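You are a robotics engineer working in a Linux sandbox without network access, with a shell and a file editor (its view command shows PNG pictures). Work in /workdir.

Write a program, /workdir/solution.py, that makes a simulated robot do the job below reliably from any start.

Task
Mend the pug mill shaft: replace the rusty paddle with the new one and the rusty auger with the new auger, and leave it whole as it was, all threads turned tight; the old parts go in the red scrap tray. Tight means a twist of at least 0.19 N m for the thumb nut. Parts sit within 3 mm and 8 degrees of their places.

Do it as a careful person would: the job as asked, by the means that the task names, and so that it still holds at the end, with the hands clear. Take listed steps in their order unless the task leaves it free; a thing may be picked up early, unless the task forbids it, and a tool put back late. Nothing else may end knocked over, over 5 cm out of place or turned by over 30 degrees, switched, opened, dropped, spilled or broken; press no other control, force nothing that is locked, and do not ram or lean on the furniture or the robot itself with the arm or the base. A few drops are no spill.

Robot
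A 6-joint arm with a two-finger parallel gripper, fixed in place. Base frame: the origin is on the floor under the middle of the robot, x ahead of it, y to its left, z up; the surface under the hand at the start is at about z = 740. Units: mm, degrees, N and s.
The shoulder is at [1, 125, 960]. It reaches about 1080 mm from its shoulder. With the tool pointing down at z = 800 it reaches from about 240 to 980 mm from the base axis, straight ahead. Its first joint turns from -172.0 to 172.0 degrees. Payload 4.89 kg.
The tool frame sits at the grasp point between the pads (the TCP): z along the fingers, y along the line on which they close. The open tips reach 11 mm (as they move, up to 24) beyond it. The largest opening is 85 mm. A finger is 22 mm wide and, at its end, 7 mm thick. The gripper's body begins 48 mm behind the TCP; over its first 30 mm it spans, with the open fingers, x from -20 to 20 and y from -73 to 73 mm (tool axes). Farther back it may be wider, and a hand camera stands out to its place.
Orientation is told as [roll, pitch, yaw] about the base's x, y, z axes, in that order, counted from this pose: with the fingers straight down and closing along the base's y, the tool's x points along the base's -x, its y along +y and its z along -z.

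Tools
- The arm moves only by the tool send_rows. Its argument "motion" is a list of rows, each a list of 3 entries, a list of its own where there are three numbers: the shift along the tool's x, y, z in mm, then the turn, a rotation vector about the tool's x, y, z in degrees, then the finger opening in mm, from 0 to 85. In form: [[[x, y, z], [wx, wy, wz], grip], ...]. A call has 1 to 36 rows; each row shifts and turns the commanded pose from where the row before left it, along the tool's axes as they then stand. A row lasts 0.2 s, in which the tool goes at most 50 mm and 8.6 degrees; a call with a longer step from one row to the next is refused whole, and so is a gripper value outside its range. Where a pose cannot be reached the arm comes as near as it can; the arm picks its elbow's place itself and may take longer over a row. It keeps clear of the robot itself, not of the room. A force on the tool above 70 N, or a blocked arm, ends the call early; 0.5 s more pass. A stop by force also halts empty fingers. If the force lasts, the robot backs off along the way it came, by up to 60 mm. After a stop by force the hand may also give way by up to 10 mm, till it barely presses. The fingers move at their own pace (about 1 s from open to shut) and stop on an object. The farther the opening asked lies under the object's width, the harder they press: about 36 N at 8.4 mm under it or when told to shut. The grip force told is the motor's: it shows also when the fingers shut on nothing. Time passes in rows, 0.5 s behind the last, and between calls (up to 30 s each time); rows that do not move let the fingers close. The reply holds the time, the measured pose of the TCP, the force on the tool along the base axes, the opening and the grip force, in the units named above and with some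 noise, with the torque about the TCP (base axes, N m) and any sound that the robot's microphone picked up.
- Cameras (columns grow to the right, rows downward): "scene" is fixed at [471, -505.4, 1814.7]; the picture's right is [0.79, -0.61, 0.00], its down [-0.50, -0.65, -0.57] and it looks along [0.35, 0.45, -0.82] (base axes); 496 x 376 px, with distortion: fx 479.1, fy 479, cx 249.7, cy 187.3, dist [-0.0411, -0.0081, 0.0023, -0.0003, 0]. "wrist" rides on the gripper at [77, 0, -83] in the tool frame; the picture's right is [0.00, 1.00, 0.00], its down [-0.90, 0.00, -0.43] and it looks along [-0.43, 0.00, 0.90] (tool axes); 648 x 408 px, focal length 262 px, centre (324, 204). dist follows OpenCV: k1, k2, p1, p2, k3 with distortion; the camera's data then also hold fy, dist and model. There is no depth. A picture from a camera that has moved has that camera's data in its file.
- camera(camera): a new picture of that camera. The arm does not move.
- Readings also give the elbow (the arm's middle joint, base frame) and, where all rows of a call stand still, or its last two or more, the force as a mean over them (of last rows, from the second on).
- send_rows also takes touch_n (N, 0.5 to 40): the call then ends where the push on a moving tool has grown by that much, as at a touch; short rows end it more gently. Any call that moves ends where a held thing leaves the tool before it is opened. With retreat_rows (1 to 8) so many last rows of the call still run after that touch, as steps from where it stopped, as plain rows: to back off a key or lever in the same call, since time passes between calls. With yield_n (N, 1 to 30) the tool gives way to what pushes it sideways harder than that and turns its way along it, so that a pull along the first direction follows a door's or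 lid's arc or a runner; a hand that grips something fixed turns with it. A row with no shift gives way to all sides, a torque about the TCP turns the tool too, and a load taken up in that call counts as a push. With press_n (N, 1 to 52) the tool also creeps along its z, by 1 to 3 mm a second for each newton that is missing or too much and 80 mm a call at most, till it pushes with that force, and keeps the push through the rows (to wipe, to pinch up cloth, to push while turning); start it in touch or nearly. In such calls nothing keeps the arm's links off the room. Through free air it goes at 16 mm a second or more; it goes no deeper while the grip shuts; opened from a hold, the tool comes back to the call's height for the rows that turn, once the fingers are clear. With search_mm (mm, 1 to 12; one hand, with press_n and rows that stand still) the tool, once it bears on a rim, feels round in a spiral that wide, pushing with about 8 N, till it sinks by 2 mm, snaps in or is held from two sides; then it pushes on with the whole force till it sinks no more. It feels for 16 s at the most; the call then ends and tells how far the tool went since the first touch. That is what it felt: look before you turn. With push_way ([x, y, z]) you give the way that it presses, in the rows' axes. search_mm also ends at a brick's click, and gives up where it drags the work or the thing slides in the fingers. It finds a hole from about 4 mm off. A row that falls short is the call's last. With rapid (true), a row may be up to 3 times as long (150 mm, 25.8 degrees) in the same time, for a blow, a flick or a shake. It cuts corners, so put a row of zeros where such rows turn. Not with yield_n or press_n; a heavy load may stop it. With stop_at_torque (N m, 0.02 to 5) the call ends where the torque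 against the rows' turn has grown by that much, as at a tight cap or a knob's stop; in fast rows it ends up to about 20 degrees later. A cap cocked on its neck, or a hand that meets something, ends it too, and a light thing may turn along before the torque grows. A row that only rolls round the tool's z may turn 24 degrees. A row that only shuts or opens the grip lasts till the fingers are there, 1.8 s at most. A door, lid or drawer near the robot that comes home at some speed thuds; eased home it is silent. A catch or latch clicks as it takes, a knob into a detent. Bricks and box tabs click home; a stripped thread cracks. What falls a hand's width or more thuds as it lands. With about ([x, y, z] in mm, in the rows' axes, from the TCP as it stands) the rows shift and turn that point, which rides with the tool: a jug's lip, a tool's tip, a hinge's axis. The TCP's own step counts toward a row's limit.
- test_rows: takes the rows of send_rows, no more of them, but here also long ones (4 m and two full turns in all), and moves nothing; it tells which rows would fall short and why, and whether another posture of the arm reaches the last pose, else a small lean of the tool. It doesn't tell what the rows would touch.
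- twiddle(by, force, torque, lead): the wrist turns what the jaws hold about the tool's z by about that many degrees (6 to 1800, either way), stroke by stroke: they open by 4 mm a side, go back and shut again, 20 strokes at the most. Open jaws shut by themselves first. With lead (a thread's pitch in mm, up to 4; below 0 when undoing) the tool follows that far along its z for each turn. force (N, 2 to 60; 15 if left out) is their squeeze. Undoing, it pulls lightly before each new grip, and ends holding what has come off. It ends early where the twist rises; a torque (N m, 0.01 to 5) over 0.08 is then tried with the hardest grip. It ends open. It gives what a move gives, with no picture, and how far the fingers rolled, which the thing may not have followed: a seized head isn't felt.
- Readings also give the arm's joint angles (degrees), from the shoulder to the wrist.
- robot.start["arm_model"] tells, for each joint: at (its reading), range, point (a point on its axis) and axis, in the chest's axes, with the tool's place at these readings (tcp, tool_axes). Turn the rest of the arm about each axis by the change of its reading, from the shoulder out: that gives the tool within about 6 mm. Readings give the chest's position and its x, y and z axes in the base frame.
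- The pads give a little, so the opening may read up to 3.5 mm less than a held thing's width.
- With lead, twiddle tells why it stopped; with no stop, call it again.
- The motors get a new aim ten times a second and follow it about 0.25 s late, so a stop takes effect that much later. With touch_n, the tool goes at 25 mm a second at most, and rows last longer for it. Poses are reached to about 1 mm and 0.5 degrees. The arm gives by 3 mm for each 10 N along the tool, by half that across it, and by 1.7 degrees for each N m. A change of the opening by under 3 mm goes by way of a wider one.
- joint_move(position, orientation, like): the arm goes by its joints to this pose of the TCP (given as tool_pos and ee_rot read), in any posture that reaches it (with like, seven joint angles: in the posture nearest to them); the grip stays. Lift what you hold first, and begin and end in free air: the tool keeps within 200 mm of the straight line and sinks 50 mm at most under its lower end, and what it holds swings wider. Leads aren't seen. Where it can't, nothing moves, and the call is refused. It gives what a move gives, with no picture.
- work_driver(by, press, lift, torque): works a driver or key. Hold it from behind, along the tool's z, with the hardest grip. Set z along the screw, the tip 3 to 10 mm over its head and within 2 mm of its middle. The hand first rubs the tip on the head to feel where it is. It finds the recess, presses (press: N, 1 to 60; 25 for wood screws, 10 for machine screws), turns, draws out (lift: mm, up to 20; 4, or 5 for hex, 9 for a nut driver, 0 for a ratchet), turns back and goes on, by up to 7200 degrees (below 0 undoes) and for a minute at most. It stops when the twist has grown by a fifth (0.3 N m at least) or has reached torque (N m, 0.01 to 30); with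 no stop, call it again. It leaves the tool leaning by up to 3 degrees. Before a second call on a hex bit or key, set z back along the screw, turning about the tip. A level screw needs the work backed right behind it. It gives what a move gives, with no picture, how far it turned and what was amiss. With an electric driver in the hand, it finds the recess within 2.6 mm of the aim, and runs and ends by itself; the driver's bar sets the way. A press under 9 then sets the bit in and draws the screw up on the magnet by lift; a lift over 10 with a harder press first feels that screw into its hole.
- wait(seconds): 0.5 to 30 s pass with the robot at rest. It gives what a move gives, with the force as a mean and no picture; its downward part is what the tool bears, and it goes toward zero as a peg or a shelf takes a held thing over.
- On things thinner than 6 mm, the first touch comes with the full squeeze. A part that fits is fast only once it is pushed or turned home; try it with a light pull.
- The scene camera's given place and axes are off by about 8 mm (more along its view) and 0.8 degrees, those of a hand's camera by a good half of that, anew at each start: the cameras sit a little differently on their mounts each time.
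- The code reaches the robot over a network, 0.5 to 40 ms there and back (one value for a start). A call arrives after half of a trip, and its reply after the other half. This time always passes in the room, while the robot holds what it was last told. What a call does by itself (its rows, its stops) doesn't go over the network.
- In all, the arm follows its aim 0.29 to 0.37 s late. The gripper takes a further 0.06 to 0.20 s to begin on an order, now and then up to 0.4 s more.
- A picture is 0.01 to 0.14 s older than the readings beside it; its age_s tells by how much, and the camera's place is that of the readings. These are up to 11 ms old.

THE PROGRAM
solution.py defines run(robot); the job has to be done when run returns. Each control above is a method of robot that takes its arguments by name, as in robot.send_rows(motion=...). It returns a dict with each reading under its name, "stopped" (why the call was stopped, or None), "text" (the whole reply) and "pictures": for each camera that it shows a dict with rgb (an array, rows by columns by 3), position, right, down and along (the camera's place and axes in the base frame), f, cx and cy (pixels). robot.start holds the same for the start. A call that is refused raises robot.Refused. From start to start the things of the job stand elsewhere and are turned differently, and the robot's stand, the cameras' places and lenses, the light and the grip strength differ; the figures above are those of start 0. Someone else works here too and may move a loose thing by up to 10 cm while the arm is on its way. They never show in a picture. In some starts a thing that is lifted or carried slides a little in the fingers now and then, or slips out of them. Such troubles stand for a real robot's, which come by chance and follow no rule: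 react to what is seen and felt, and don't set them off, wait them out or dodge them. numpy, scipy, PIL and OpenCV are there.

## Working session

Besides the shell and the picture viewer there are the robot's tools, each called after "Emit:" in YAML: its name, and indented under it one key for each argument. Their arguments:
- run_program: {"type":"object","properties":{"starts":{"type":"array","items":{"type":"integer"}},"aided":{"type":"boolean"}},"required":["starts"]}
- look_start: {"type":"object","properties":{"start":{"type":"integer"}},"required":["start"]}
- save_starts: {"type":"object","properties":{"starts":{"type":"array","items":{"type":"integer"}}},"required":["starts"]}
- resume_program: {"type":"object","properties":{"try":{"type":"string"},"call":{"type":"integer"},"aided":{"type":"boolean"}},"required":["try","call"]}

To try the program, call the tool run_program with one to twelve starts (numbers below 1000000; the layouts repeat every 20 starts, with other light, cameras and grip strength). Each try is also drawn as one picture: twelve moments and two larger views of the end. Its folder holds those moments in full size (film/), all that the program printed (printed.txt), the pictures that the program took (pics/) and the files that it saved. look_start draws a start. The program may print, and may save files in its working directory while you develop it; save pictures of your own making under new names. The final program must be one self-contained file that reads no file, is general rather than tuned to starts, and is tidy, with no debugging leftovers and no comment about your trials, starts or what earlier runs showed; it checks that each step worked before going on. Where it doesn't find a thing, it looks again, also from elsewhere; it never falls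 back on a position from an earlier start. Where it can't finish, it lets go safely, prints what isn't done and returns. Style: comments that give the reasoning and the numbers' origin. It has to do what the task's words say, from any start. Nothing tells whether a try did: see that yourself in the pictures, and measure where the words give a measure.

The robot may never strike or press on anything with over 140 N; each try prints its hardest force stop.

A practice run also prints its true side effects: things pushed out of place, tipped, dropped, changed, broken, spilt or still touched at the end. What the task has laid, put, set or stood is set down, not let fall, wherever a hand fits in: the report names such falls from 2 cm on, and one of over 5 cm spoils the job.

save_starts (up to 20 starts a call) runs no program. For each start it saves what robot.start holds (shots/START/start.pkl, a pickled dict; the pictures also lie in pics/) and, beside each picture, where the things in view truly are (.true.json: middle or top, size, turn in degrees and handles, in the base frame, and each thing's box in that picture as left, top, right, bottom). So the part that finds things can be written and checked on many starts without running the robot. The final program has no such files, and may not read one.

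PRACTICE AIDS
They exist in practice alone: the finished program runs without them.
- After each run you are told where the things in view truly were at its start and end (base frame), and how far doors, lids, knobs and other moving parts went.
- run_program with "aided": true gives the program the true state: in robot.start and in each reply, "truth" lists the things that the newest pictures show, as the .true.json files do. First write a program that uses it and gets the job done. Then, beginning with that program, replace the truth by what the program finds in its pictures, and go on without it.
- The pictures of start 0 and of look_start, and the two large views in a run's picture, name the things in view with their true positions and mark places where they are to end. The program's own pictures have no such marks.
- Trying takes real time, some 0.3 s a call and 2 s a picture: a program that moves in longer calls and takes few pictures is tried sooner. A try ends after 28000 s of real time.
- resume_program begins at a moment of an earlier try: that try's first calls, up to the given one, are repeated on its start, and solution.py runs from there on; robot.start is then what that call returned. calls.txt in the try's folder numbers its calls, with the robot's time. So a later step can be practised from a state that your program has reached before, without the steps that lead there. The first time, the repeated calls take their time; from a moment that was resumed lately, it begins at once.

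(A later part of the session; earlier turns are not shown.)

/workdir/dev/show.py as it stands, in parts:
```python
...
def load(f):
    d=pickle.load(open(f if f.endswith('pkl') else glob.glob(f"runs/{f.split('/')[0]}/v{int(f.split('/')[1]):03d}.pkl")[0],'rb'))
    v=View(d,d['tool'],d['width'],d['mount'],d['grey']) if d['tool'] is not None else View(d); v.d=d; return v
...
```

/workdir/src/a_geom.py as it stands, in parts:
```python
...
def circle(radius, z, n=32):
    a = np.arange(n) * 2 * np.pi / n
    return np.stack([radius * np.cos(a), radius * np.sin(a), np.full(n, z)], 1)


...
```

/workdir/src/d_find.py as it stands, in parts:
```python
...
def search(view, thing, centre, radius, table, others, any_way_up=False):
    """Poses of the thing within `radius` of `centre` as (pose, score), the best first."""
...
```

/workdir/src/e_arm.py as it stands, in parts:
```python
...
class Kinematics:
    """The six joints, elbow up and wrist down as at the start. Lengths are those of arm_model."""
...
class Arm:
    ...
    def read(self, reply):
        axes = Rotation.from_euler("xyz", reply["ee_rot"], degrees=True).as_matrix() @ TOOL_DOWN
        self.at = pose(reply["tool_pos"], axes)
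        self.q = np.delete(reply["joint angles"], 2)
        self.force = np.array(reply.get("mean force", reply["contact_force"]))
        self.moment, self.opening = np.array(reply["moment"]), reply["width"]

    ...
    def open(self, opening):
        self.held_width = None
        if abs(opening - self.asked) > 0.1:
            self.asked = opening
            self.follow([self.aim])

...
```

```bash
cd /workdir; cat src/f_bench.py
```

```text
# ---------------------------------------------------------------------------------------------
# Looking about
# ---------------------------------------------------------------------------------------------

CAMERA, GAZE = np.array([77.0, 0.0, -83.0]), np.array([-0.43, 0.0, 0.90])  # in tool axes, from the task
STRAIGHT_DOWN = -25  # the lean at which the camera looks straight down
FINE = (3, 2, 1.3, 0.9)
WIDE = (8, 5) + FINE
# A shape scores 0.6 and more on the thing itself, and under 0.5 on a near miss or on clutter.
SURE, POSSIBLE = 0.52, 0.35


class Bench:
    """What is known of the things, and the looking that keeps it up to date."""

    def __init__(self, robot):
        self.robot, self.arm = robot, Arm(robot)
        self.table = 740.0  # as the task tells it; the survey measures it
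        self.mount, self.grey, self.plan_view = np.eye(4), None, None
        self.stand, self.leaflet = Thing("shaft", STAND_KIND, "steel"), Thing("leaflet", LEAFLET_KIND, "white")
        self.tray, self.nut = Thing("scrap tray", TRAY_KIND, "red"), Thing("thumb nut", NUT_KIND, "brass")
        self.new_paddle, self.new_auger = Thing("new paddle", PADDLE_KIND, "steel"), Thing("new auger", AUGER_KIND, "blue")
        self.old_paddle, self.old_auger = Thing("rusty paddle", PADDLE_KIND, "rust"), Thing("rusty auger", AUGER_KIND, "rust")
        self.good_paddles = [Thing("good paddle", PADDLE_KIND, "steel") for _ in range(PADDLES - 1)]
        self.movable = [self.tray, self.new_auger, self.old_auger, self.nut, self.old_paddle,
                        *self.good_paddles, self.new_paddle]
        self.stack = []                       # the parts on the shaft, from the lowest up
        self.held, self.in_hand = None, None  # the part in the fingers, and its pose in the tool

    def bodies(self, *but):
        return [(thing.kind.mesh, thing.pose) for thing in [self.stand, self.leaflet, *self.movable]
                if not thing.lost and thing is not self.held and thing not in but]

    def room(self, *but):
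        return Room(self.arm.kinematics, self.table, self.bodies(*but))

    def on_shaft(self, height):
        return self.stand.pose[:3, 3] + UP * height

    def way_to(self, goal):
        arm = self.arm
        start = arm.kinematics.joints(arm.aim)
        load = None if self.held is None else (self.held.kind, self.in_hand)
        return self.room().route(arm.q if start is None else start, goal, arm.opening, load)

    def travel(self, goal):
        rows = self.way_to(goal)
        if rows is None:
            raise Setback("there is no free way for the arm")
        if not self.arm.follow(rows):
            raise Setback("the arm met something on its way")

    def picture(self):
        self.arm.feel(1)  # a picture is up to 0.14 s older than its pose, so let the arm come to rest
        picture = self.robot.camera(camera="wrist")["pictures"]["wrist"]
        return View(picture, self.arm.at, self.arm.opening, self.mount, self.grey)

    def look_at(self, target, distance, lean=-10, turn=0, unlike=None, but=()):
        """A picture of a point from as near to this lean, and this turn from the outward heading, as
        the arm can get. With `unlike`, from a direction that differs from that view's by 35 degrees."""
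        room, bodies = self.room(), self.bodies(*but)
        ways = sorted(itertools.product(range(-165, 181, 15), range(-40, 51, 10), (1.0, 1.4)),
                      key=lambda w: abs(wrap(w[0] - turn)) / 3 + abs(w[1] - lean) + 100 * w[2])
        for yaw, tilt, farther in ways:
            axes = tool_axes(bearing(target) + yaw, tilt)
            eye = target - axes @ GAZE * distance * farther
            tool = pose(eye - axes @ CAMERA, axes)
            if unlike is not None and unlike.eye[:3, 2] @ axes @ GAZE > np.cos(np.radians(35)):
                continue
            if room.clearance(tool, self.arm.opening) < 30 or self.way_to(tool) is None:
                continue
            if not any(mesh.hides(apply(inv(f), eye), apply(inv(f), [target]))[0] for mesh, f in bodies):
                self.travel(tool)
                return self.picture()
        raise Setback("there is no place to look from")

    def overview(self, place, turn=0):
        """A picture of the table round a place. The hand stays 120 mm above the tallest thing."""
        axes = tool_axes(bearing(place) + turn, 0)
        tool = pose([*(place - 110 * heading(bearing(place) + turn))[:2], self.table + 390], axes)
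        q = self.room().over(tool, tool[2, 3])
        if q is None:
            return None
        self.travel(self.arm.kinematics.links(q)[0])
        return self.picture()

    def find_shaft(self):
        """Find the shaft roughly: where the start's pictures suggest it, else all round the robot."""
        start = self.robot.start["pictures"]
        hints = [spot_shaft(view, self.table)
                 for view in (View(start["scene"]), View(start["wrist"], self.arm.at, self.arm.opening))]
        sweep = [750 * heading(bearing(self.arm.at[:3, 3]) + a) for a in (0, 45, 90, 135, -45, -90, -135)]
        for place in [hint for hint in hints if hint is not None] + sweep:
            view = self.overview(place)
            spot = None if view is None else spot_shaft(view, self.table)
            if spot is not None and np.hypot(*(spot - place)[:2]) > 100:
                view = self.overview(spot)
                spot = None if view is None else spot_shaft(view, self.table)
            if spot is None:
                continue
            frame, _, score = max((fit_shaft([view], upright(spot, yaw), self.mount, WIDE[1:], free_mount=False)
                                   for yaw in range(0, 180, 15)), key=lambda fit: fit[2])
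            if score > SURE:
                self.stand.stands_at(frame)
                return view
        raise Setback("the shaft isn't to be seen")

    def stack_up(self, rusty):
        """Enter the parts of the whole shaft, with the rusty paddle at that place from below."""
        self.stack = [*self.good_paddles[:rusty], self.old_paddle, *self.good_paddles[rusty:], self.old_auger, self.nut]
        for thing, seat in zip(self.stack, stack_seats()):
            thing.stands_at(self.stand.pose @ seat)

    def survey(self):
        """Measure the shaft from all sides, which also tells how the camera sits, and find the rest."""
        self.arm.open(85.0)
        views = [self.find_shaft()]
        self.plan_view, self.grey = views[0], views[0].grey
        self.stack_up(0)
        scene = View(self.robot.start["pictures"]["scene"])
        frame, score = find_leaflet([scene, views[0]], self.leaflet, self.stand.pose[:3, 3])
        if score > 0.2:  # the two cameras disagree a little, which lowers the score
            self.leaflet.stands_at(frame)
        self.refresh(views[0])
        for turn, lean in ((-120, 15), (-45, 45), (45, 45), (120, 15)):
            views.append(self.look_at(self.on_shaft(150), 250, lean, turn, but=[self.stand, *self.stack]))
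        frame, self.mount, score = fit_shaft(views, self.stand.pose, self.mount, (10, 8, 6, 4, 3, 2, 1.5, 1, 0.8))
        if score < SURE:
            raise Setback("the pictures of the shaft don't agree")
        self.stand.pose, self.table = frame, frame[2, 3]
        whole = whole_shaft(frame)
        rust = [colour_share(views, self.old_paddle, whole[k][1], whole[:k] + whole[k + 1:])
                for k in range(1, PADDLES + 1)]
        if max(rust) < 0.5:
            raise Setback("no paddle looks rusty")
        self.stack_up(int(np.argmax(rust)))
        for thing in (self.leaflet, self.tray, self.new_auger, self.new_paddle):
            if not thing.lost:
                guess = shifted(thing.pose, UP * (self.table - thing.pose[2, 3]))
                thing.pose = refine(views, thing, guess, LYING, WIDE, self.bodies(thing))[0]

    def confirm(self, view, thing):
        """The pose of an upright thing at its last place or within a push of it (100 mm), or None."""
        others = self.bodies(thing)
        guesses = [thing.pose] + [thing.pose @ upright((0, 0, 0), 90)] * (thing is self.tray)  # nearly square
        found = [refine([view], thing, guess, LYING, FINE, others) for guess in guesses]
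        if found[0][1] < SURE + 0.1:
            found += search(view, thing, thing.middle, 130, thing.pose[2, 3], others)
        found = [f for f in found if f[1] > SURE and seen_share(view, thing, f[0], others) > 0.5]
        return max(found, key=lambda f: f[1])[0] if found else None

    def refresh(self, view):
        """Follow the loose things that this picture shows: someone may have moved them."""
        for thing in self.movable:
            if thing is self.held or thing in self.stack or thing.fallen:
                continue
            others = self.bodies(thing)
            if thing.pose is None:
                for frame, score in search(view, thing, self.on_shaft(0), 450, self.table, others)[:1]:
                    if score > SURE + 0.05:
                        thing.stands_at(frame)
            elif seen_share(view, thing, thing.pose, others) > 0.3 and view.steepness(thing.middle) > 25:
                frame = self.confirm(view, thing)
                if frame is not None:
                    thing.stands_at(frame)

    def bare(self, view, spot, radius):
        """Whether the picture shows plain table, and no thing or edge, all round a spot."""
        grid = level_grid(spot, radius, self.table, 6).reshape(-1, 3)
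        grid = grid[np.hypot(*(grid - spot)[:, :2].T) < radius]
        pixels = view.project(grid)
        return view.shows(pixels).mean() > 0.6 and view.read(view.busy, pixels[view.shows(pixels)]).mean() < 0.02

    def sightings(self, thing):
        """Places where the thing may be: its last one, then what pictures from all over suggest."""
        if not thing.lost:
            yield thing.pose
        thing.lost = True
        last = self.on_shaft(0) if thing.pose is None else thing.middle
        outward = bearing(self.on_shaft(0))
        stops = [(last, 0), None] + [(self.on_shaft(0) + 260 * heading(outward + a), turn)
                                     for a, turn in ((75, -60), (-75, 60), (180, 0))]
        tried = []
        for stop in stops:
            view = View(self.robot.camera(camera="scene")["pictures"]["scene"]) if stop is None else self.overview(*stop)
            if view is None:
                continue
            if stop is not None:
                self.refresh(view)
            for frame, score in search(view, thing, last, 700, self.table, self.bodies(thing), thing.fallen):
                if score > POSSIBLE and all(apart(frame, other)[0] > 50 for other in tried):
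                    tried.append(frame)
                    yield frame

    def inspect(self, thing, view):
        """The pose, any way up, from this close picture and one more; None if the thing isn't there."""
        others = self.bodies(thing)
        found = search(view, thing, thing.middle, 80, self.table, others, any_way_up=True)[:6]
        if not found or found[0][1] < POSSIBLE:
            return None
        thing.pose = found[0][0]
        second = self.look_at(thing.middle, 190 + thing.kind.radius, 30, unlike=view, but=[thing])
        guesses = [f[0] for f in found + search(second, thing, thing.middle, 30, self.table, others, True)[:6]]
        guesses += [moved(g, thing.kind.middle, np.r_[0, 0, 0, 180 * g[:3, 0]]) for g in guesses]
        frame, score = max((refine([view, second], thing, g, ANYHOW, WIDE[1:], others) for g in guesses),
                           key=lambda f: f[1])
        return frame if score > SURE else None

    def locate(self, thing):
        """Find a loose thing, wherever it has got to, and measure it from close by. Gives that view."""
        self.arm.open(85.0)
        for thing.pose in self.sightings(thing):
            thing.lost = False
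            view = self.look_at(thing.middle, 190 + thing.kind.radius, but=[thing])
            self.refresh(view)
            frame = None if thing.fallen else self.confirm(view, thing)
            if frame is None and thing is not self.tray:
                frame = self.inspect(thing, view)
            if frame is not None:
                if thing.kind is PADDLE_KIND and frame[2, 2] < 0:  # a paddle is the same either way up
                    frame = moved(frame, thing.kind.middle, np.r_[0, 0, 0, 180 * frame[:3, 0]])
                thing.pose, thing.fallen = frame, tilt_of(frame) > 8
                return view
            thing.lost = True
        thing.fallen = thing is not self.tray
        raise Setback(f"the {thing.name} isn't to be seen")

    def check_grip(self):
        """Measure the held part's pose in the tool: it may have slid."""
        thing, view = self.held, self.picture()
        tool = self.arm.at

        def placed(numbers):
            return tool @ moved(self.in_hand, apply(inv(self.in_hand), 15 * UP), numbers)

        def fit(start):
            # Between flat pads a part can slide along them and swing about their line, hardly else.
            return fit_edges([view], lambda n: ([(thing.kind.mesh, placed(n))], None),
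                             start, (5, 1, 5, 1.5, 10, 1.5), WIDE if np.any(start) else WIDE[1:])

        numbers, score = fit(np.zeros(6))
        if score < SURE + 0.05:
            starts = itertools.product((-5, 0, 5), [0], (-4, 0, 4, 8), [0], range(-24, 25, 8), [0])
            numbers, score = max(map(fit, starts), key=lambda f: f[1])
        if score > POSSIBLE:
            self.in_hand = inv(tool) @ placed(numbers)
        view.cover([(thing.kind.mesh, tool @ self.in_hand)])
        return view
```

```bash
cd /workdir; cat src/g_job.py
```

```text
# ---------------------------------------------------------------------------------------------
# Choosing grips and places. A list of goals holds (cost, the part's pose), and depends on the grip.
# ---------------------------------------------------------------------------------------------

BACK = pose((0, 0, -70))  # the hand comes and goes along its z, from and to here
TAKE_GAP, LEAVE_GAP = 16, 8  # how much wider than the part the fingers are on the way in, and out


def grip_width(kind, grip):
    return kind.high[2] if abs(grip[2, 1]) > 0.7 else 2 * HUB


def level_enough(axes):
    """Whether the hand can be low over the table with these axes; the camera needs the most room."""
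    return axes[2, 2] < -np.cos(np.radians(72)) and axes[2, 0] > -np.sin(np.radians(49))


def fallen_grips(kind, frame):
    """Grips for a part that lies on its side or upside down, with the closing line level."""
    if abs(frame[2, 2]) > 0.97:
        yaws = range(0, 360, 20)
    else:
        yaws = bearing(frame[2, :2]) + np.array([0, 180])
    heights = (10, 44, 48) if kind is AUGER_KIND else [kind.middle[2]]  # the auger: beside its flights
    ways = [(tool_axes(yaw, lean), h) for yaw in yaws for lean in range(-180, 180, 5) for h in heights]
    if kind is PADDLE_KIND:  # on its side it offers only the hub's two faces
        ways += [(rot([0, 0, a]) @ rot([b, 0, 0]), heights[0]) for a in range(0, 360, 15) for b in (90, -90)]
    itself, grips = Room(None, None, [(kind.mesh, np.eye(4))], step=3), []
    for axes, height in ways:
        width = grip_width(kind, axes)
        # The tips reach 8 mm past the hub's middle; 3 mm on a face, since one of them will end underneath.
        depth = 8 if width == 2 * HUB else 3
        grip = pose(height * UP - axes[:, 2] * (finger_tip(width) - depth), axes)
        if level_enough(frame[:3, :3] @ axes) and all(
                itself.gap(grip, hand_boxes(width + more)) > 1.5 for more in (4, TAKE_GAP)):
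            grips.append((0.0, grip))
    return grips


class Planner(Bench):
    def crowding(self, room, thing, frame, grip, gap):
        """A cost for how tight it is for the hand at a part's pose; infinite if it can't work there."""
        tool, width = frame @ grip, grip_width(thing.kind, grip)
        rise = UP * self.rise(frame)
        stops = [(tool, gap), (tool @ BACK, gap), (shifted(tool, rise), 0),
                 (tool @ pose(BACK[:3, 3] / 3), gap), (shifted(tool, rise / 2), 0)]
        if any(room.kinematics.joints(stop) is None for stop, _ in stops):
            return np.inf
        least = 20.0
        for stop, more in stops:
            least = min(least, room.clearance(stop, width + more))
            if least < 1.5:
                return np.inf
        return 20 / least - 1

    def over_shaft(self, frame):
        return np.hypot(*(frame[:3, 3] - self.on_shaft(0))[:2]) < 12

    def rise(self, frame):
        """How far a part has to go straight up to be free: over the stud, or over the tray's rim."""
        return max(self.table + STUD_TOP + 14 - frame[2, 3], 0) if self.over_shaft(frame) else 45.0

    def choose(self, thing, grips, goals):
        """The cheapest (grip, goal) for which the hand has room, or None."""
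        room, best, choice = self.room(thing), np.inf, None
        pairs = [(a + b, grip, goal) for a, grip in grips for b, goal in goals(thing, grip)]
        for cost, grip, goal in sorted(pairs, key=lambda pair: pair[0]):
            if cost > best - 0.2:
                break
            cost += self.crowding(room, thing, goal, grip, LEAVE_GAP)
            if cost < best:
                best, choice = cost, (grip, goal)
        return choice

    def usable_grips(self, thing):
        room, kind = self.room(thing), thing.kind
        grips = []
        for cost, grip in kind.grips + (fallen_grips(kind, thing.pose) if thing.fallen else []):
            cost += self.crowding(room, thing, thing.pose, grip, TAKE_GAP)
            if cost < np.inf:
                grips.append((cost + np.abs(room.kinematics.joints(thing.pose @ grip) - self.arm.q).max() / 400, grip))
        return sorted(grips, key=lambda g: g[0])

    def seat_goals(self, thing, grip):
        """The next place on the shaft, in the turns that look alike."""
        seat = self.stand.pose @ stack_seats()[len(self.stack)]
        return [(self.twist(goal @ grip), goal) for goal in
                (seat @ upright((0, 0, 0), yaw) for yaw in range(0, 360, thing.kind.period or 30))]

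    @staticmethod
    def twist(tool):
        """A small cost for turning the hand away from its easiest posture, the camera towards the robot."""
        return abs(wrap(bearing(tool[:3, 1]) - 90 - bearing(tool[:3, 3]))) / 180

    def tray_places(self, thing):
        """Poses in the tray. The first part goes into a corner at the side, which leaves the way along
        the other diagonal free; the second goes as far from the first as it can."""
        room, kind, places = self.room(thing, self.tray), thing.kind, []
        first = not any(self.in_tray(other) for other in self.movable if other is not thing)
        aside = heading(bearing(self.tray.middle) + 90)
        for yaw in range(0, 360, 15 if kind is PADDLE_KIND else 30):
            # The floor ends 7 mm inside the rim; 5 mm more are left for error.
            play = TRAY_HALF - 12 - np.abs(kind.mesh.corners @ rot([0, 0, yaw]).T)[:, :2].max(0)
            for share in itertools.product((-1, 1) if kind is AUGER_KIND else (-1, -0.6, 0, 0.6, 1), repeat=2):
                frame = self.tray.pose @ upright([*(play * share), TRAY_FLOOR], yaw)
                gap = room.part_gap(kind, frame)
                if gap > 4:
                    worth = abs((frame[:3, 3] - self.tray.middle) @ aside) if first else min(gap, 30)
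                    places.append((-worth / 20, frame))
        return lambda _, grip: [(cost + self.twist(frame @ grip), frame) for cost, frame in places]

    def in_tray(self, thing):
        if thing is self.tray or thing is self.held or thing.lost or self.tray.pose is None:
            return False
        local = apply(inv(self.tray.pose), thing.middle)
        return (np.abs(local[:2]) < TRAY_HALF - 15).all() and local[2] < 50

    def free_spots(self, thing):
        """Bare places on the table near the shaft as (cost, spot): roomy ones at an easy reach first."""
        points, spots = self.room(thing).points[:, :2], []
        for radius, angle in itertools.product((170, 210, 250, 300), range(0, 360, 15)):
            spot = self.on_shaft(0) + radius * heading(angle)
            room = np.hypot(*(points - spot[:2]).T).min() - thing.kind.radius
            if room > 35 and self.bare(self.plan_view, spot, 90):
                spots.append((max(0, 100 - room) / 25 + abs(np.hypot(*spot[:2]) - 620) / 150 + radius / 200, spot))
        return sorted(spots, key=lambda s: s[0])

    def table_places(self, thing):
        """Upright poses on the table. A paddle should point at the robot, for the leaning grip."""
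        places = [(cost + (thing.kind is PADDLE_KIND) * abs(wrap(turn, 180)) / 30, upright(spot, bearing(spot) + turn))
                  for cost, spot in self.free_spots(thing)[:30] for turn in range(0, 360, 30)]
        return lambda _, grip: [(cost + self.twist(frame @ grip), frame) for cost, frame in places]

    def righting_places(self, thing):
        """Poses on the table, as nearly upright as the grip allows. Up to 35 degrees (the nut: 60)
        the part settles on its foot; from farther over it lies ready for a better grip."""
        spots = self.free_spots(thing)[:12:4]

        def goals(_, grip):
            hinge = grip[:3, 1] * [1, 1, 0] if abs(grip[2, 1]) < 0.7 else np.array([1.0, 0, 0])
            hinge /= np.linalg.norm(hinge)
            tilts = [t for t in sorted(range(-90, 91, 10), key=abs) if level_enough(rot(t * hinge) @ grip[:3, :3])]
            return [(cost + abs(t) / 4, resting(thing.kind, rot([0, 0, yaw]) @ rot(t * hinge), spot, self.table))
                    for t in tilts[:8] for yaw in range(0, 360, 45) for cost, spot in spots]

        return goals


# ---------------------------------------------------------------------------------------------
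# Handling
# ---------------------------------------------------------------------------------------------

TIGHT = 0.31  # N m: the task asks for 0.19, a reading has 0.03 of noise, and the nut came with 0.35
STROKE = 328  # degrees: nearly all that the last joint can roll


class Job(Planner):
    def __init__(self, robot):
        super().__init__(robot)
        self.engaged = False  # the fingers are round a part, so the hand can only leave along its z
        self.wanted = []      # the stack as it is to be
        self.nut_state = "fast"  # then "loose", and in the end "tight"

    @property
    def held_pose(self):
        return self.arm.at @ self.in_hand

    def reach(self, thing, grip, seen=None):
        """Put the open fingers round a part. One that lies loose gets a last look from 70 mm off."""
        arm, tool = self.arm, thing.pose @ grip
        self.travel(tool @ BACK)
        if seen is not None:
            view, others = self.picture(), self.bodies(thing)
            frame, _ = refine([seen, view], thing, thing.pose, ANYHOW if thing.fallen else SETTLED, FINE, others)
            again, score = refine([view], thing, frame, (1, 1, 1, 1, 1, 1), FINE[1:], others)
            if score < POSSIBLE + 0.05 or apart(again, thing.pose)[0] > 6:
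                raise Setback(f"the {thing.name} has moved")
            if thing.kind is NUT_KIND or thing.fallen:
                frame = shifted(thing.pose, apply(frame, thing.kind.middle) - thing.middle)
            thing.pose, tool = frame, frame @ grip
        arm.open(grip_width(thing.kind, grip) + TAKE_GAP)
        self.engaged = True
        if not arm.line(tool, step=5, touch_n=8):
            raise Setback(f"the fingers touched something on the way to the {thing.name}")
        arm.settle(tool)

    def grasp(self, thing, width=2 * HUB):
        if not self.arm.shut(width):
            raise Setback(f"the fingers didn't get the {thing.name}")

    def let_go(self):
        """Open a little, and draw the hand back along its z."""
        arm = self.arm
        if self.held is not None:
            self.held.pose, self.held = self.held_pose, None
        arm.open(max(arm.asked, (arm.held_width or 2 * HUB) + LEAVE_GAP))
        if self.engaged:
            self.engaged = False
            arm.line(arm.aim @ pose(BACK[:3, 3] * 0.3), step=7)
            arm.line(arm.aim @ pose(BACK[:3, 3] * 0.7), step=17)

    def give_way(self):
        """Move with what pushes the held part sideways. Gives that force."""
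        arm = self.arm
        push = arm.feel() * [1, 1, 0]
        if np.linalg.norm(push) > 2.5:
            arm.line(shifted(arm.aim, push * min(1.5 * arm.SIDEWAYS_GIVE, 2.5 / np.linalg.norm(push))))
        return push

    def lift(self):
        """Draw the held part straight up till it is free."""
        arm = self.arm
        top = arm.at[2, 3] + self.rise(self.held_pose)
        for _ in range(8):
            if arm.line(shifted(arm.aim, UP * (top - arm.aim[2, 3])), step=5, touch_n=20):
                self.engaged = False
                return
            self.give_way()
        raise Setback(f"the {self.held.name} doesn't come free")

    def take(self, thing):
        """The gripped part is the hand's from now on; lift it."""
        self.held, self.in_hand = thing, inv(self.arm.at) @ thing.pose
        if thing in self.stack:
            self.stack.remove(thing)
        self.lift()

    def pick_up(self, thing, places):
        """Pick a part up so that it can go to these places; failing that, so that it can go to the table."""
        seen = None if thing in self.stack else self.locate(thing)
        grips = self.usable_grips(thing)
        for where in [self.righting_places] if thing.fallen else [places, self.table_places]:
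            choice = self.choose(thing, grips if thing.fallen else grips[:12], where(thing))
            if choice is not None:
                self.reach(thing, choice[0], seen)
                self.grasp(thing, grip_width(thing.kind, choice[0]))
                self.take(thing)
                return where
        raise Setback(f"there is no way to grip the {thing.name}")

    def bring(self, places):
        """Carry the held part over one of these places, and see that both are still as they were."""
        thing = self.held
        for _ in range(4):
            choice = self.choose(thing, [(0, inv(self.in_hand))], places(thing))
            if choice is None:
                break
            grip, goal = choice
            self.travel(shifted(goal @ grip, UP * self.rise(goal)))
            before = {other: other.pose for other in self.movable}
            self.refresh(self.check_grip())
            calm = all(other.pose is frame or frame is not None and apart(other.pose, frame)[0] < 6
                       for other, frame in before.items())
            if calm and self.crowding(self.room(thing), thing, goal, inv(self.in_hand), LEAVE_GAP) < np.inf:
                return goal
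        raise Setback(f"there is no room to put the {thing.name} down")

    def lower(self, goal, above, **options):
        """Go straight to where the held part is that far above its goal. False at a touch."""
        return self.arm.line(shifted(goal @ inv(self.in_hand), UP * above), **options)

    def set_down(self, places):
        """Lower the held part till the table or the tray bears it, and let go."""
        thing, goal = self.held, self.bring(places)
        self.engaged = True
        if self.lower(goal, 5, step=5, touch_n=5):
            self.lower(goal, -8, step=1.5, touch_n=4)
        if not -6.5 < self.held_pose[2, 3] - goal[2, 3] < 7:
            self.lift()
            raise Setback(f"the {thing.name} didn't touch down where it should")
        self.let_go()
        thing.pose = shifted(thing.pose, UP * (goal[2, 3] - thing.pose[2, 3]))
        thing.fallen = tilt_of(goal) > 1
        if not thing.fallen:
            thing.pose = upright(thing.pose[:3, 3], yaw_of(thing.pose))

    def line_up(self, goal, height):
        """Hold the part exactly in line with its goal, with its foot at that height on the shaft."""
        tool = shifted(goal @ inv(self.in_hand), UP * (self.table + height - goal[2, 3]))
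        arrived = self.arm.line(tool, step=5, touch_n=6)
        if arrived:
            self.arm.settle(tool)
        return arrived

    def slide_home(self, seat):
        """Slide a paddle or the auger down the square shaft, giving way where it binds."""
        arm = self.arm
        if not (self.line_up(seat, STUD_TOP + 4) and self.line_up(seat, SQUARE_TOP + 9)):
            return False
        for _ in range(8):
            left = self.held_pose[2, 3] - seat[2, 3]
            arm.line(shifted(arm.aim, -UP * min(left + 3, 30)), step=4 if left > 27 else 2, touch_n=8)
            if self.held_pose[2, 3] - seat[2, 3] < 1.5:
                return True
            self.give_way()
        return False

    def slip_nut_on(self, seat):
        """Lower the nut over the stud's plain end, down to where the thread begins."""
        arm = self.arm
        self.line_up(seat, STUD_TOP + 3)
        arm.line(shifted(arm.aim, UP * (seat[2, 3] + THREAD_RUN - 2 - self.held_pose[2, 3])), step=1.5, touch_n=4)
        if self.held_pose[2, 3] - seat[2, 3] > THREAD_RUN + 3:
            arm.follow([arm.aim] * 5, press_n=8, search_mm=4, push_way=(-arm.aim[2, :3]).tolist())
            arm.aim = arm.at
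        return self.held_pose[2, 3] - seat[2, 3] < THREAD_RUN + 3

    def put_on_shaft(self):
        thing = self.held
        for _ in range(3):
            seat = self.bring(self.shaft_places)
            self.engaged = True
            if self.slip_nut_on(seat) if thing is self.nut else self.slide_home(seat):
                self.let_go()
                thing.stands_at(shifted(seat, UP * THREAD_RUN * (thing is self.nut)))
                self.stack.append(thing)
                return
            self.lift()
        raise Setback(f"the {thing.name} doesn't go on the shaft")

    def shaft_places(self, _):
        return self.seat_goals

    def move(self, thing, places):
        if thing is self.nut and self.nut_state != "loose":
            self.unscrew()
        else:
            places = self.pick_up(thing, places)
        if places == self.shaft_places:
            self.put_on_shaft()
        else:
            self.set_down(places)

    def reach_nut(self, way):
        """Come down on the nut with the wrist wound up for a stroke: `way` is 1 to tighten, -1 to undo."""
        grip = hub_grip(0, 0, 5)
        first = self.arm.kinematics.joints(pose(self.nut.pose[:3, 3]) @ hub_grip(bearing(self.nut.middle), 0, 5))[0]
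        self.nut.pose = upright(self.nut.pose[:3, 3], first + way * STROKE / 2)
        self.reach(self.nut, grip)

    def wind_back(self, angle):
        self.arm.open(2 * HUB + 10)
        self.arm.roll(angle)

    def nut_holds(self):
        """Pull lightly at the gripped nut: a free one comes along, one on its thread stays."""
        arm = self.arm
        start = arm.at
        arm.line(shifted(arm.aim, UP * 7), step=1.5, touch_n=6)
        holds = arm.at[2, 3] - start[2, 3] < 3
        arm.line(shifted(arm.aim, UP * (start[2, 3] - arm.aim[2, 3])), step=3)
        return holds

    def unscrew(self):
        arm, turns = self.arm, 0.0
        self.reach_nut(-1)
        while turns < 12:
            self.grasp(self.nut)
            arm.roll(-STROKE, THREAD_PITCH)
            turns += STROKE / 360
            self.nut.pose = shifted(self.nut.pose, UP * THREAD_PITCH * STROKE / 360)
            if self.nut.pose[2, 3] > self.table + NUT_FOOT + THREAD_RUN - 1 and not self.nut_holds():
                self.nut_state = "loose"
                self.take(self.nut)
                return
            self.wind_back(STROKE)
        raise GiveUp("the thumb nut doesn't come off")

    def tighten(self):
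        arm, nut, caught = self.arm, self.nut, False
        self.reach_nut(1)
        for stroke in range(14):
            self.grasp(nut)
            start = arm.q[5]
            free = arm.roll(STROKE / 2 - start, THREAD_PITCH, stop_at_torque=0.14)
            sunk = THREAD_PITCH * (arm.q[5] - start) / 360
            caught = caught or self.nut_holds()
            if caught:
                nut.pose, self.nut_state = shifted(nut.pose, -UP * sunk), "fast"
            elif stroke > 2:
                break
            if caught and not free and self.nip_up():
                self.nut_state = "tight"
                self.let_go()
                return
            self.wind_back(-STROKE / 2 - arm.q[5])
        raise Setback("the thumb nut doesn't get tight")

    def nip_up(self):
        """Turn on in small steps; true when two readings in a row show the nut tight."""
        arm, last = self.arm, 0.0
        for _ in range(25):
            if arm.q[5] > STROKE / 2:
                break
            arm.roll(3.0)
            twist = -arm.moment[2] * arm.at[2, 2]
            if (twist + last) / 2 > TIGHT:
                return True
            last = twist
        return False

    def next_step(self):
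        """Do the first thing that is still to be done; False when nothing is."""
        scrap = [thing for thing in (self.old_auger, self.old_paddle)
                 if thing not in self.stack and (thing.fallen or not self.in_tray(thing))]
        lost = [thing for thing in self.movable if thing.lost]
        if self.held is not None:
            self.set_down(self.righting_places)
        elif self.engaged:
            self.let_go()
        elif not self.wanted:
            self.survey()
            swap = {self.old_paddle: self.new_paddle, self.old_auger: self.new_auger}
            self.wanted = [swap.get(thing, thing) for thing in self.stack]
        elif lost:
            self.locate(lost[0])
        elif scrap:
            self.move(scrap[0], self.tray_places)
        elif self.stack != self.wanted[:len(self.stack)]:
            top = self.stack[-1]
            self.move(top, self.table_places if top in self.wanted else self.tray_places)
        elif self.stack != self.wanted:
            self.move(self.wanted[len(self.stack)], self.shaft_places)
        elif self.nut_state != "tight":
            self.tighten()
        else:
            self.overview(self.on_shaft(0))
            return False
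        return True

    def work(self):
        for _ in range(25):
            try:
                while self.next_step():
                    pass
                return
            except Setback as trouble:
                print("Setback:", trouble)
                if isinstance(trouble, Slipped) and self.held is not None:
                    self.held.pose, self.held.lost, self.held.fallen = self.held_pose, True, True
                    self.held = None
        raise GiveUp("there were too many setbacks")


def run(robot):
    job = Job(robot)
    try:
        job.work()
        print("The shaft is mended.")
    except (GiveUp, robot.Refused) as reason:
        print("Not done:", reason)
```

```bash
cd /workdir; cat dev/wrap.py dev/x1.py dev/lib.py dev/show.py dev/calls.sh; cat /tmp/d.py; cat dev/t7.py
```

```text
# ======================= development wrapper (not part of the final program) =======================
import pickle as _pk, time as _time, traceback as _tb
np.set_printoptions(precision=1, suppress=True, linewidth=220)
_LOG=open('log.txt','w')
def _log(*a):
    print(*a,file=_LOG); _LOG.flush()
_print=print
def _say(*a):
    _print(*a); _log(*a)
_STD=('t','tool_pos','ee_rot','contact_force','moment','width','grasp_force','joint angles','elbow','chest position','chest axes',"joints allow a turn about the tool's z of",'mean force','stopped')
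class _Proxy:
    def __init__(s,r):
        s.r=r; s.start=r.start; s.Refused=r.Refused; s.n=0; s.truth=r.start.get('truth'); s.t=0; s.pics=0
    def send_rows(s,motion,**k):
        o=s.r.send_rows(motion=motion,**k); s.n+=1; s.t=o['t']
        extra=[l[:160] for l in o['text'].split('\n') if l.split(':')[0] not in _STD]
        _log(f"    #{s.n} t{o['t']} rows{len(motion)}",k or '',o['tool_pos'],o['ee_rot'],'F',o.get('mean force',o['contact_force']),'M',o['moment'],'w',o['width'],o['grasp_force'],'q6',o['joint angles'][6],(o['stopped'] or '')[:100],extra or '')
        return o
    def camera(s,camera):
        o=s.r.camera(camera=camera); s.n+=1; s.pics+=1; s.truth=o.get('truth'); j=s.job
        d=dict(o['pictures'][camera]); d.update(tool=j.arm.at if camera=='wrist' else None,width=j.arm.opening,mount=j.mount,grey=j.grey,truth=s.truth,table=j.table,
            things=[(t.name,t.pose,t.lost,t.fallen) for t in [j.stand,j.leaflet,*j.movable]],held=j.held and j.movable.index(j.held),in_hand=j.in_hand,stack=[j.movable.index(t) for t in j.stack])
        _pk.dump(d,open(f'v{s.n:03d}.pkl','wb')); _log(f'    #{s.n} picture {camera}')
        return o
    def __getattr__(s,n): return getattr(s.r,n)
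_NAMES={'new paddle':'paddle','good paddle':'paddle','new auger':'auger','scrap tray':'red scrap tray'}
def _err(j,thing,frame=None):
    frame=thing.pose if frame is None else frame
    if frame is None: return f'{thing.name}: unknown'
    m=apply(frame,thing.kind.middle*[0,0,1]) if thing is not j.tray else frame[:3,3]+[0,0,4]
    txt=f'{thing.name}: {m} yaw {yaw_of(frame):.1f} tilt {tilt_of(frame):.1f}'
    c=[t for t in j.robot.truth or [] if t['name']==_NAMES.get(thing.name,thing.name)]
    if c:
        t=min(c,key=lambda t:np.linalg.norm(m-t.get('centre',t.get('top'))))
        txt+=f"  ERR {m-t.get('centre',t.get('top'))} yaw {wrap(yaw_of(frame)-t['yaw'],thing.kind.period or 1e-3):.1f} truetilt {t.get('tilt')}"
    return txt
def _trace(cls,name,after=None,loud=False):
    f=getattr(cls,name)
    def g(self,*a,**k):
        (_say if loud else _log)(f"[{self.robot.t:.0f}s #{self.robot.n}] {name}",*[getattr(x,'name',getattr(x,'__name__','')) for x in a])
        c=_time.process_time(); r=f(self,*a,**k); c=_time.process_time()-c
        if after: _log(f'  -> {name} cpu {c:.1f}',after(self,r,*a))
        return r
    setattr(cls,name,g)
_trace(Job,'survey',lambda j,r:f'stand {j.stand.pose[:3,3]} yaw {yaw_of(j.stand.pose):.2f} mount {j.mount[:3,3]} {rotvec(j.mount)} leaflet {j.leaflet.lost}\n     '+'\n     '.join(_err(j,t) for t in (j.old_paddle,j.tray,j.new_auger,j.new_paddle)),True)
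_trace(Job,'locate',lambda j,r,t:_err(j,t))
_trace(Job,'reach',lambda j,r,t,g,*a:_err(j,t)+f' lean {180-tilt_of(j.arm.at):.0f}')
_trace(Job,'choose',lambda j,r,*a:None if r is None else f'grip lean {180-tilt_of(r[0]):.0f} goal {r[1][:3,3]} yaw {yaw_of(r[1]):.0f} tilt {tilt_of(r[1]):.0f}')
for _n in ('move','tighten'): _trace(Job,_n,None,True)
for _n in ('lift','set_down','let_go','inspect','overview','unscrew'): _trace(Job,_n)
for _n in ('slide_home','slip_nut_on'): _trace(Job,_n,lambda j,r,s:f'{r} off {j.held_pose[:3,3]-s[:3,3]}')
for _n in ('nut_holds','nip_up'): _trace(Job,_n,lambda j,r:r)
_cg=Job.check_grip
def _check(j):
    b=j.in_hand; v=_cg(j); d=j.in_hand@inv(b)
    _log('  -> check_grip slid',apply(d,[0,0,15])-[0,0,15],rotvec(d),_err(j,j.held,j.held_pose)); return v
Job.check_grip=_check
_ns=Job.next_step
def _next(j):
    try: return _ns(j)
    except Setback as e:
        _log(f'!!! [{j.robot.t:.0f}s #{j.robot.n}] SETBACK',e); raise
Job.next_step=_next
_init=Job.__init__
def _i(j,r): _init(j,r); r.job=j
Job.__init__=_i
_run=run
def run(robot):
    p=_Proxy(robot)
    try: _run(p)
    except Exception: _say(_tb.format_exc())
    _say('end t',p.t,'calls',p.n,'pics',p.pics,'cpu',round(_time.process_time()))

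import pickle
def run(robot):
    arm=Arm(robot); K=arm.kinematics; rng=np.random.default_rng(int(abs(robot.start['tool_pos'][0])))
    room=Room(K,740,[]); out=[]
    print(K.origin, robot.start['arm_model'])
    for n in range(400):
        while True:
            b=rng.uniform(-125,125); r=rng.uniform(380,900); z=rng.choice([765,765,765,850,1000])
            T=pose(r*heading(b)+UP*z,tool_axes(b+rng.uniform(-180,180)*rng.choice([.4,1]),rng.choice([0,0,42,42,20,-30,-65])))
            q=K.joints(T)
            if q is not None and room.clearance(T,40)>0: break
        qm=room.over(T,1200)
        if qm is None: continue
        qs=np.vstack([np.linspace(arm.q,qm,17)[1:],np.linspace(qm,q,21)[1:]])
        P=[K.links(x)[0] for x in qs]
        steps=[inv(a)@b for a,b in zip([arm.aim,*P],P)]
        try: o=robot.test_rows(motion=[[s[:3,3].tolist(),rotvec(s).tolist(),85.0] for s in steps])
        except robot.Refused as e: print(e); continue
        out.append((qs,o['text']))
        if n<3: print(o)
    pickle.dump(out,open('tests.pkl','wb'))
import pickle,json,glob,sys,time
for f in sorted(glob.glob('/workdir/src/*.py')): exec(compile(open(f).read(),f,'exec'))
np.set_printoptions(precision=2,suppress=True,linewidth=200)
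def draw(v,B,sc=1.5,others=()):
    im=v.rgb[...,::-1].copy(); B=list(B)
    im=cv2.resize(im,None,fx=sc,fy=sc,interpolation=cv2.INTER_CUBIC).clip(0,255).astype(np.uint8)
    for k,(m,T) in enumerate(B):
        for x,y in v.project(apply(T,v.edge_points(m,T,B[:k]+B[k+1:]+list(others),4)[0])): cv2.circle(im,(int(((x+.5)*sc-.5)*16),int(((y+.5)*sc-.5)*16)),10,(0,255,0),-1,cv2.LINE_AA,4)
    return im
exec(open('/workdir/dev/lib.py').read())
KIND={'shaft':STAND_KIND,'leaflet':LEAFLET_KIND,'scrap tray':TRAY_KIND,'thumb nut':NUT_KIND}
def kind(n): return KIND.get(n,PADDLE_KIND if 'paddle' in n else AUGER_KIND)
def load(f):
    d=pickle.load(open(f if f.endswith('pkl') else glob.glob(f"runs/{f.split('/')[0]}/v{int(f.split('/')[1]):03d}.pkl")[0],'rb'))
    v=View(d,d['tool'],d['width'],d['mount'],d['grey']) if d['tool'] is not None else View(d); v.d=d; return v
if __name__=='__main__':
    cols,sc=int(sys.argv[1]),float(sys.argv[2]); ims=[]
    for f in sys.argv[3:]:
        v=load(f); d=v.d
        B=[(kind(n).mesh,P if k-2!=d['held'] else d['tool']@d['in_hand']) for k,(n,P,lost,fallen) in enumerate(d['things']) if not lost]
        im=draw(v,B,sc); cv2.putText(im,f,(3,12),0,0.4,(0,255,255),1); ims.append(im)
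    H=max(i.shape[0] for i in ims);W=max(i.shape[1] for i in ims)
    M=np.zeros((H*((len(ims)+cols-1)//cols),W*cols,3),np.uint8)
    for k,i in enumerate(ims): M[k//cols*H:k//cols*H+i.shape[0],k%cols*W:k%cols*W+i.shape[1]]=i
    cv2.imwrite('/tmp/m.png',M)
#!/bin/bash
# calls.sh run from to
awk -v a=$2 -v b=$3 '/^    #/{n=substr($1,2)+0} n>=a && n<=b' runs/$1*/log.txt | sed -e 's/, /,/g' -e "s/'//g" -e 's/^ *//' | cut -c1-${4:-210}
exec(open('/workdir/dev/lib.py').read())
import re,collections
K=Kinematics(pickle.load(open('shots/0/start.pkl','rb')))
ok=[];bad=[];why=collections.Counter()
for f in glob.glob('runs/010*/tests.pkl'):
    for qs,t in pickle.load(open(f,'rb')):
        m=re.search(r'\(row (\d+): ([^;]*);',t)
        if not m: ok+=list(qs); continue
        k=int(m[1])-1; ok+=list(qs[:k]); why[m[2]]+=1; bad.append((qs[k],m[2],k))
print(why); ok=np.array(ok)
import matplotlib; matplotlib.use('Agg'); import matplotlib.pyplot as plt
# planning-only check on the true layouts
exec(open('/workdir/dev/t5.py').read().split("if __name__")[0])
class R: pass
def setup(s,rng=None):
    d=pickle.load(open(f'shots/{s}/start.pkl','rb')); T=truth(s); r=R(); r.start=d
    j=Job(r); j.stand.stands_at(T['stand']); j.stack_up(2); j.leaflet.stands_at(T['leaflet'])
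    j.tray.stands_at(T.get('tray',T['stand']@pose([-310,0,0]))); j.new_auger.stands_at(T['auger']); j.new_paddle.stands_at(T['paddle'])
    j.bare=lambda v,spot,r: np.hypot(*(spot-j.on_shaft(0))[:2])<260
    j.rows=0
    def follow(poses,**k):
        for a,b in zip([j.arm.aim,*poses],poses):
            dd,an=apart(a,b); assert dd<=50 and an<=8.6,(dd,an)
        j.rows+=len(poses)
        if poses: j.arm.aim=j.arm.at=poses[-1]; j.arm.q=j.arm.kinematics.joints(poses[-1]); assert j.arm.q is not None
        j.arm.opening=max(j.arm.asked,36); return True
    j.arm.follow=follow; j.picture=lambda:None
    return j
def put(j,T): j.arm.aim=j.arm.at=T; j.arm.q=j.arm.kinematics.joints(T)
def sim(j,thing,places):
    t0=time.time(); grips=j.usable_grips(thing); out=''
    for where in [j.righting_places] if thing.fallen else [places,j.table_places]:
        c=j.choose(thing,grips if thing.fallen else grips[:12],where(thing))
        if c: break
    if not c: return f'{thing.name}: NO GRIP({len(grips)})'
    g,goal=c; room=j.room(thing)
    out=f'{thing.name[:9]}>{where.__name__[:3]} l{180-tilt_of(g):.0f} c{j.crowding(room,thing,thing.pose,g,16):.1f}/{j.crowding(room,thing,goal,g,8):.1f}'+(f' t{tilt_of(goal):.0f}' if thing.fallen else '')
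    try:
        j.travel(thing.pose@g@BACK); put(j,shifted(thing.pose@g,UP*j.rise(thing.pose))); j.held,j.in_hand=thing,inv(g); j.arm.asked=j.arm.opening=36
        if thing in j.stack: j.stack.remove(thing)
        j.travel(shifted(goal@g,UP*j.rise(goal)))
    except Setback as e: out+=' NOWAY'+('held' if j.held else '')
    j.held=None; thing.pose=goal; put(j,goal@g@BACK); j.arm.asked=j.arm.opening=85
    if where==j.shaft_places: j.stack.append(thing)
    if time.time()-t0>3: out+=f' {time.time()-t0:.0f}s'
    if where!=places and not thing.fallen: out+=' !! '+sim(j,thing,places)
    return out
if __name__=='__main__':
  for s in map(int,sys.argv[1:]):
    j=setup(s); j.overview(j.on_shaft(0)); o=[]
    for turn, lean in ((-120, 15), (-45, 45), (45, 45), (120, 15)):
        j.look_at(j.on_shaft(150), 250, lean, turn, but=[j.stand, *j.stack]); o.append(f'{wrap(bearing(j.arm.at[:3,1])-90-bearing(j.on_shaft(0))):.0f}/{180-tilt_of(j.arm.at):.0f}')
    top=j.stack[3]
    for th,pl in ((j.nut,j.table_places),(j.old_auger,j.tray_places),(top,j.table_places),(j.old_paddle,j.tray_places),(j.new_paddle,j.shaft_places),(top,j.shaft_places),(j.new_auger,j.shaft_places),(j.nut,j.shaft_places)):
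        if th not in j.stack: j.look_at(th.middle,190+th.kind.radius,but=[th])
        o.append(sim(j,th,pl))
    print(s,j.rows,' | '.join(o),flush=True)
```

View /workdir/start0/pics/000_wrist.png

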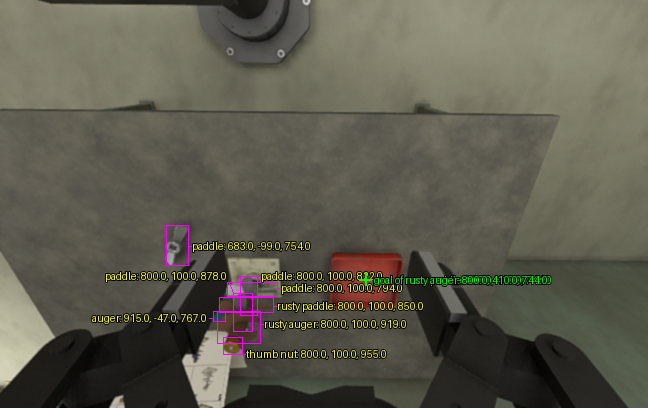

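View /workdir/start0/pics/000_scene.png

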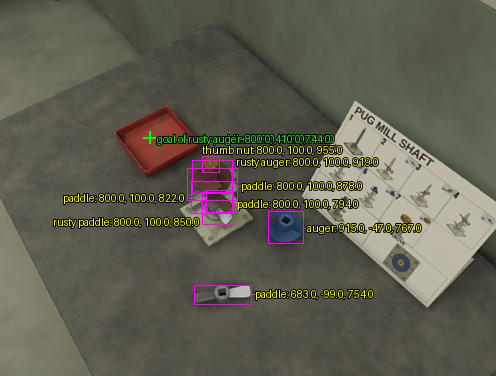

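```bash
cd /workdir; cat > /tmp/d.py <<'EOF'
exec(open('/workdir/dev/lib.py').read())
import re,collections
K=Kinematics(pickle.load(open('shots/0/start.pkl','rb')))
ok=[];bad=[];why=collections.Counter()
for f in glob.glob('runs/010*/tests.pkl'):
    for qs,t in pickle.load(open(f,'rb')):
        m=re.search(r'\(row (\d+): ([^;]*);',t)
        if not m: ok+=list(qs); continue
        k=int(m[1])-1; ok+=list(qs[:k]); why[m[2]]+=1; bad.append((qs[k],m[2],k,f,t))
print(why); ok=np.array(ok); B=np.array([b[0] for b in bad])
print(bad[0][4])
def scat(i,j,rx,ry):
    im=np.full((400,400,3),255,np.uint8)
    for P,c,r in ((ok,(200,200,200),1),(B,(0,0,255),2)):
        for q in P:
            cv2.circle(im,(int((q[i]-rx[0])/(rx[1]-rx[0])*400),int(400-(q[j]-ry[0])/(ry[1]-ry[0])*400)),r,c,-1)
    cv2.putText(im,f'q{i+1} {rx} vs q{j+1} {ry}',(3,12),0,.45,(0,0,0)); return im
R=[(-180,180),(-60,100),(0,180),(-80,280),(0,180),(-180,180)]
ims=[scat(i,j,R[i],R[j]) for i,j in ((0,1),(0,2),(1,2),(3,4),(2,3),(4,5))]
cv2.imwrite('/tmp/m.png',np.vstack([np.hstack(ims[:3]),np.hstack(ims[3:])]))
print(pickle.load(open('shots/0/start.pkl','rb'))['arm_model'])
EOF
python /tmp/d.py
```

```text
Counter({"the arm would meet the robot's body": 255})
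would fall short: row 15, 16, 17, 18, 19, 20, 21, 22, 23, 24, 25, 26, 27, 28, 29, 30, 31, 32, 33, 34, 35, 36 (row 15: the arm would meet the robot's body; short by 53.0 mm and 8.0 degrees; no clear posture reaches the last pose from here)
{'at': [25.22, -10.83, 0.0, 84.75, 73.92, 90.0, 25.22], 'range': [[-170.0, 170.0], [-95.0, 112.0], [0.0, 0.0], [2.0, 164.0], [-66.0, 273.0], [-170.0, 170.0], [-175.0, 175.0]], 'point': [[60.0, 0.0, 0.0], [1.2, 124.8, 0.0], [1.2, 124.8, 0.0], [-15.2, -27.7, 417.4], [325.5, 132.8, 526.0], [271.4, 247.7, 526.0], [361.9, 290.3, 426.0]], 'axis': [[0.0, 0.0, 1.0], [-0.4261, 0.9047, 0.0], [0.0, 0.0, 0.0], [-0.4261, 0.9047, 0.0], [0.4261, -0.9047, 0.0], [-0.9047, -0.4261, 0.0], [0.0, 0.0, -1.0]], 'slides': [False, False, False, False, False, False, False], 'tcp': [361.9, 290.3, 284.0], 'tool_axes': [[-1.0, 0.0, 0.0], [0.0, 1.0, 0.0], [0.0, 0.0, -1.0]]}
```

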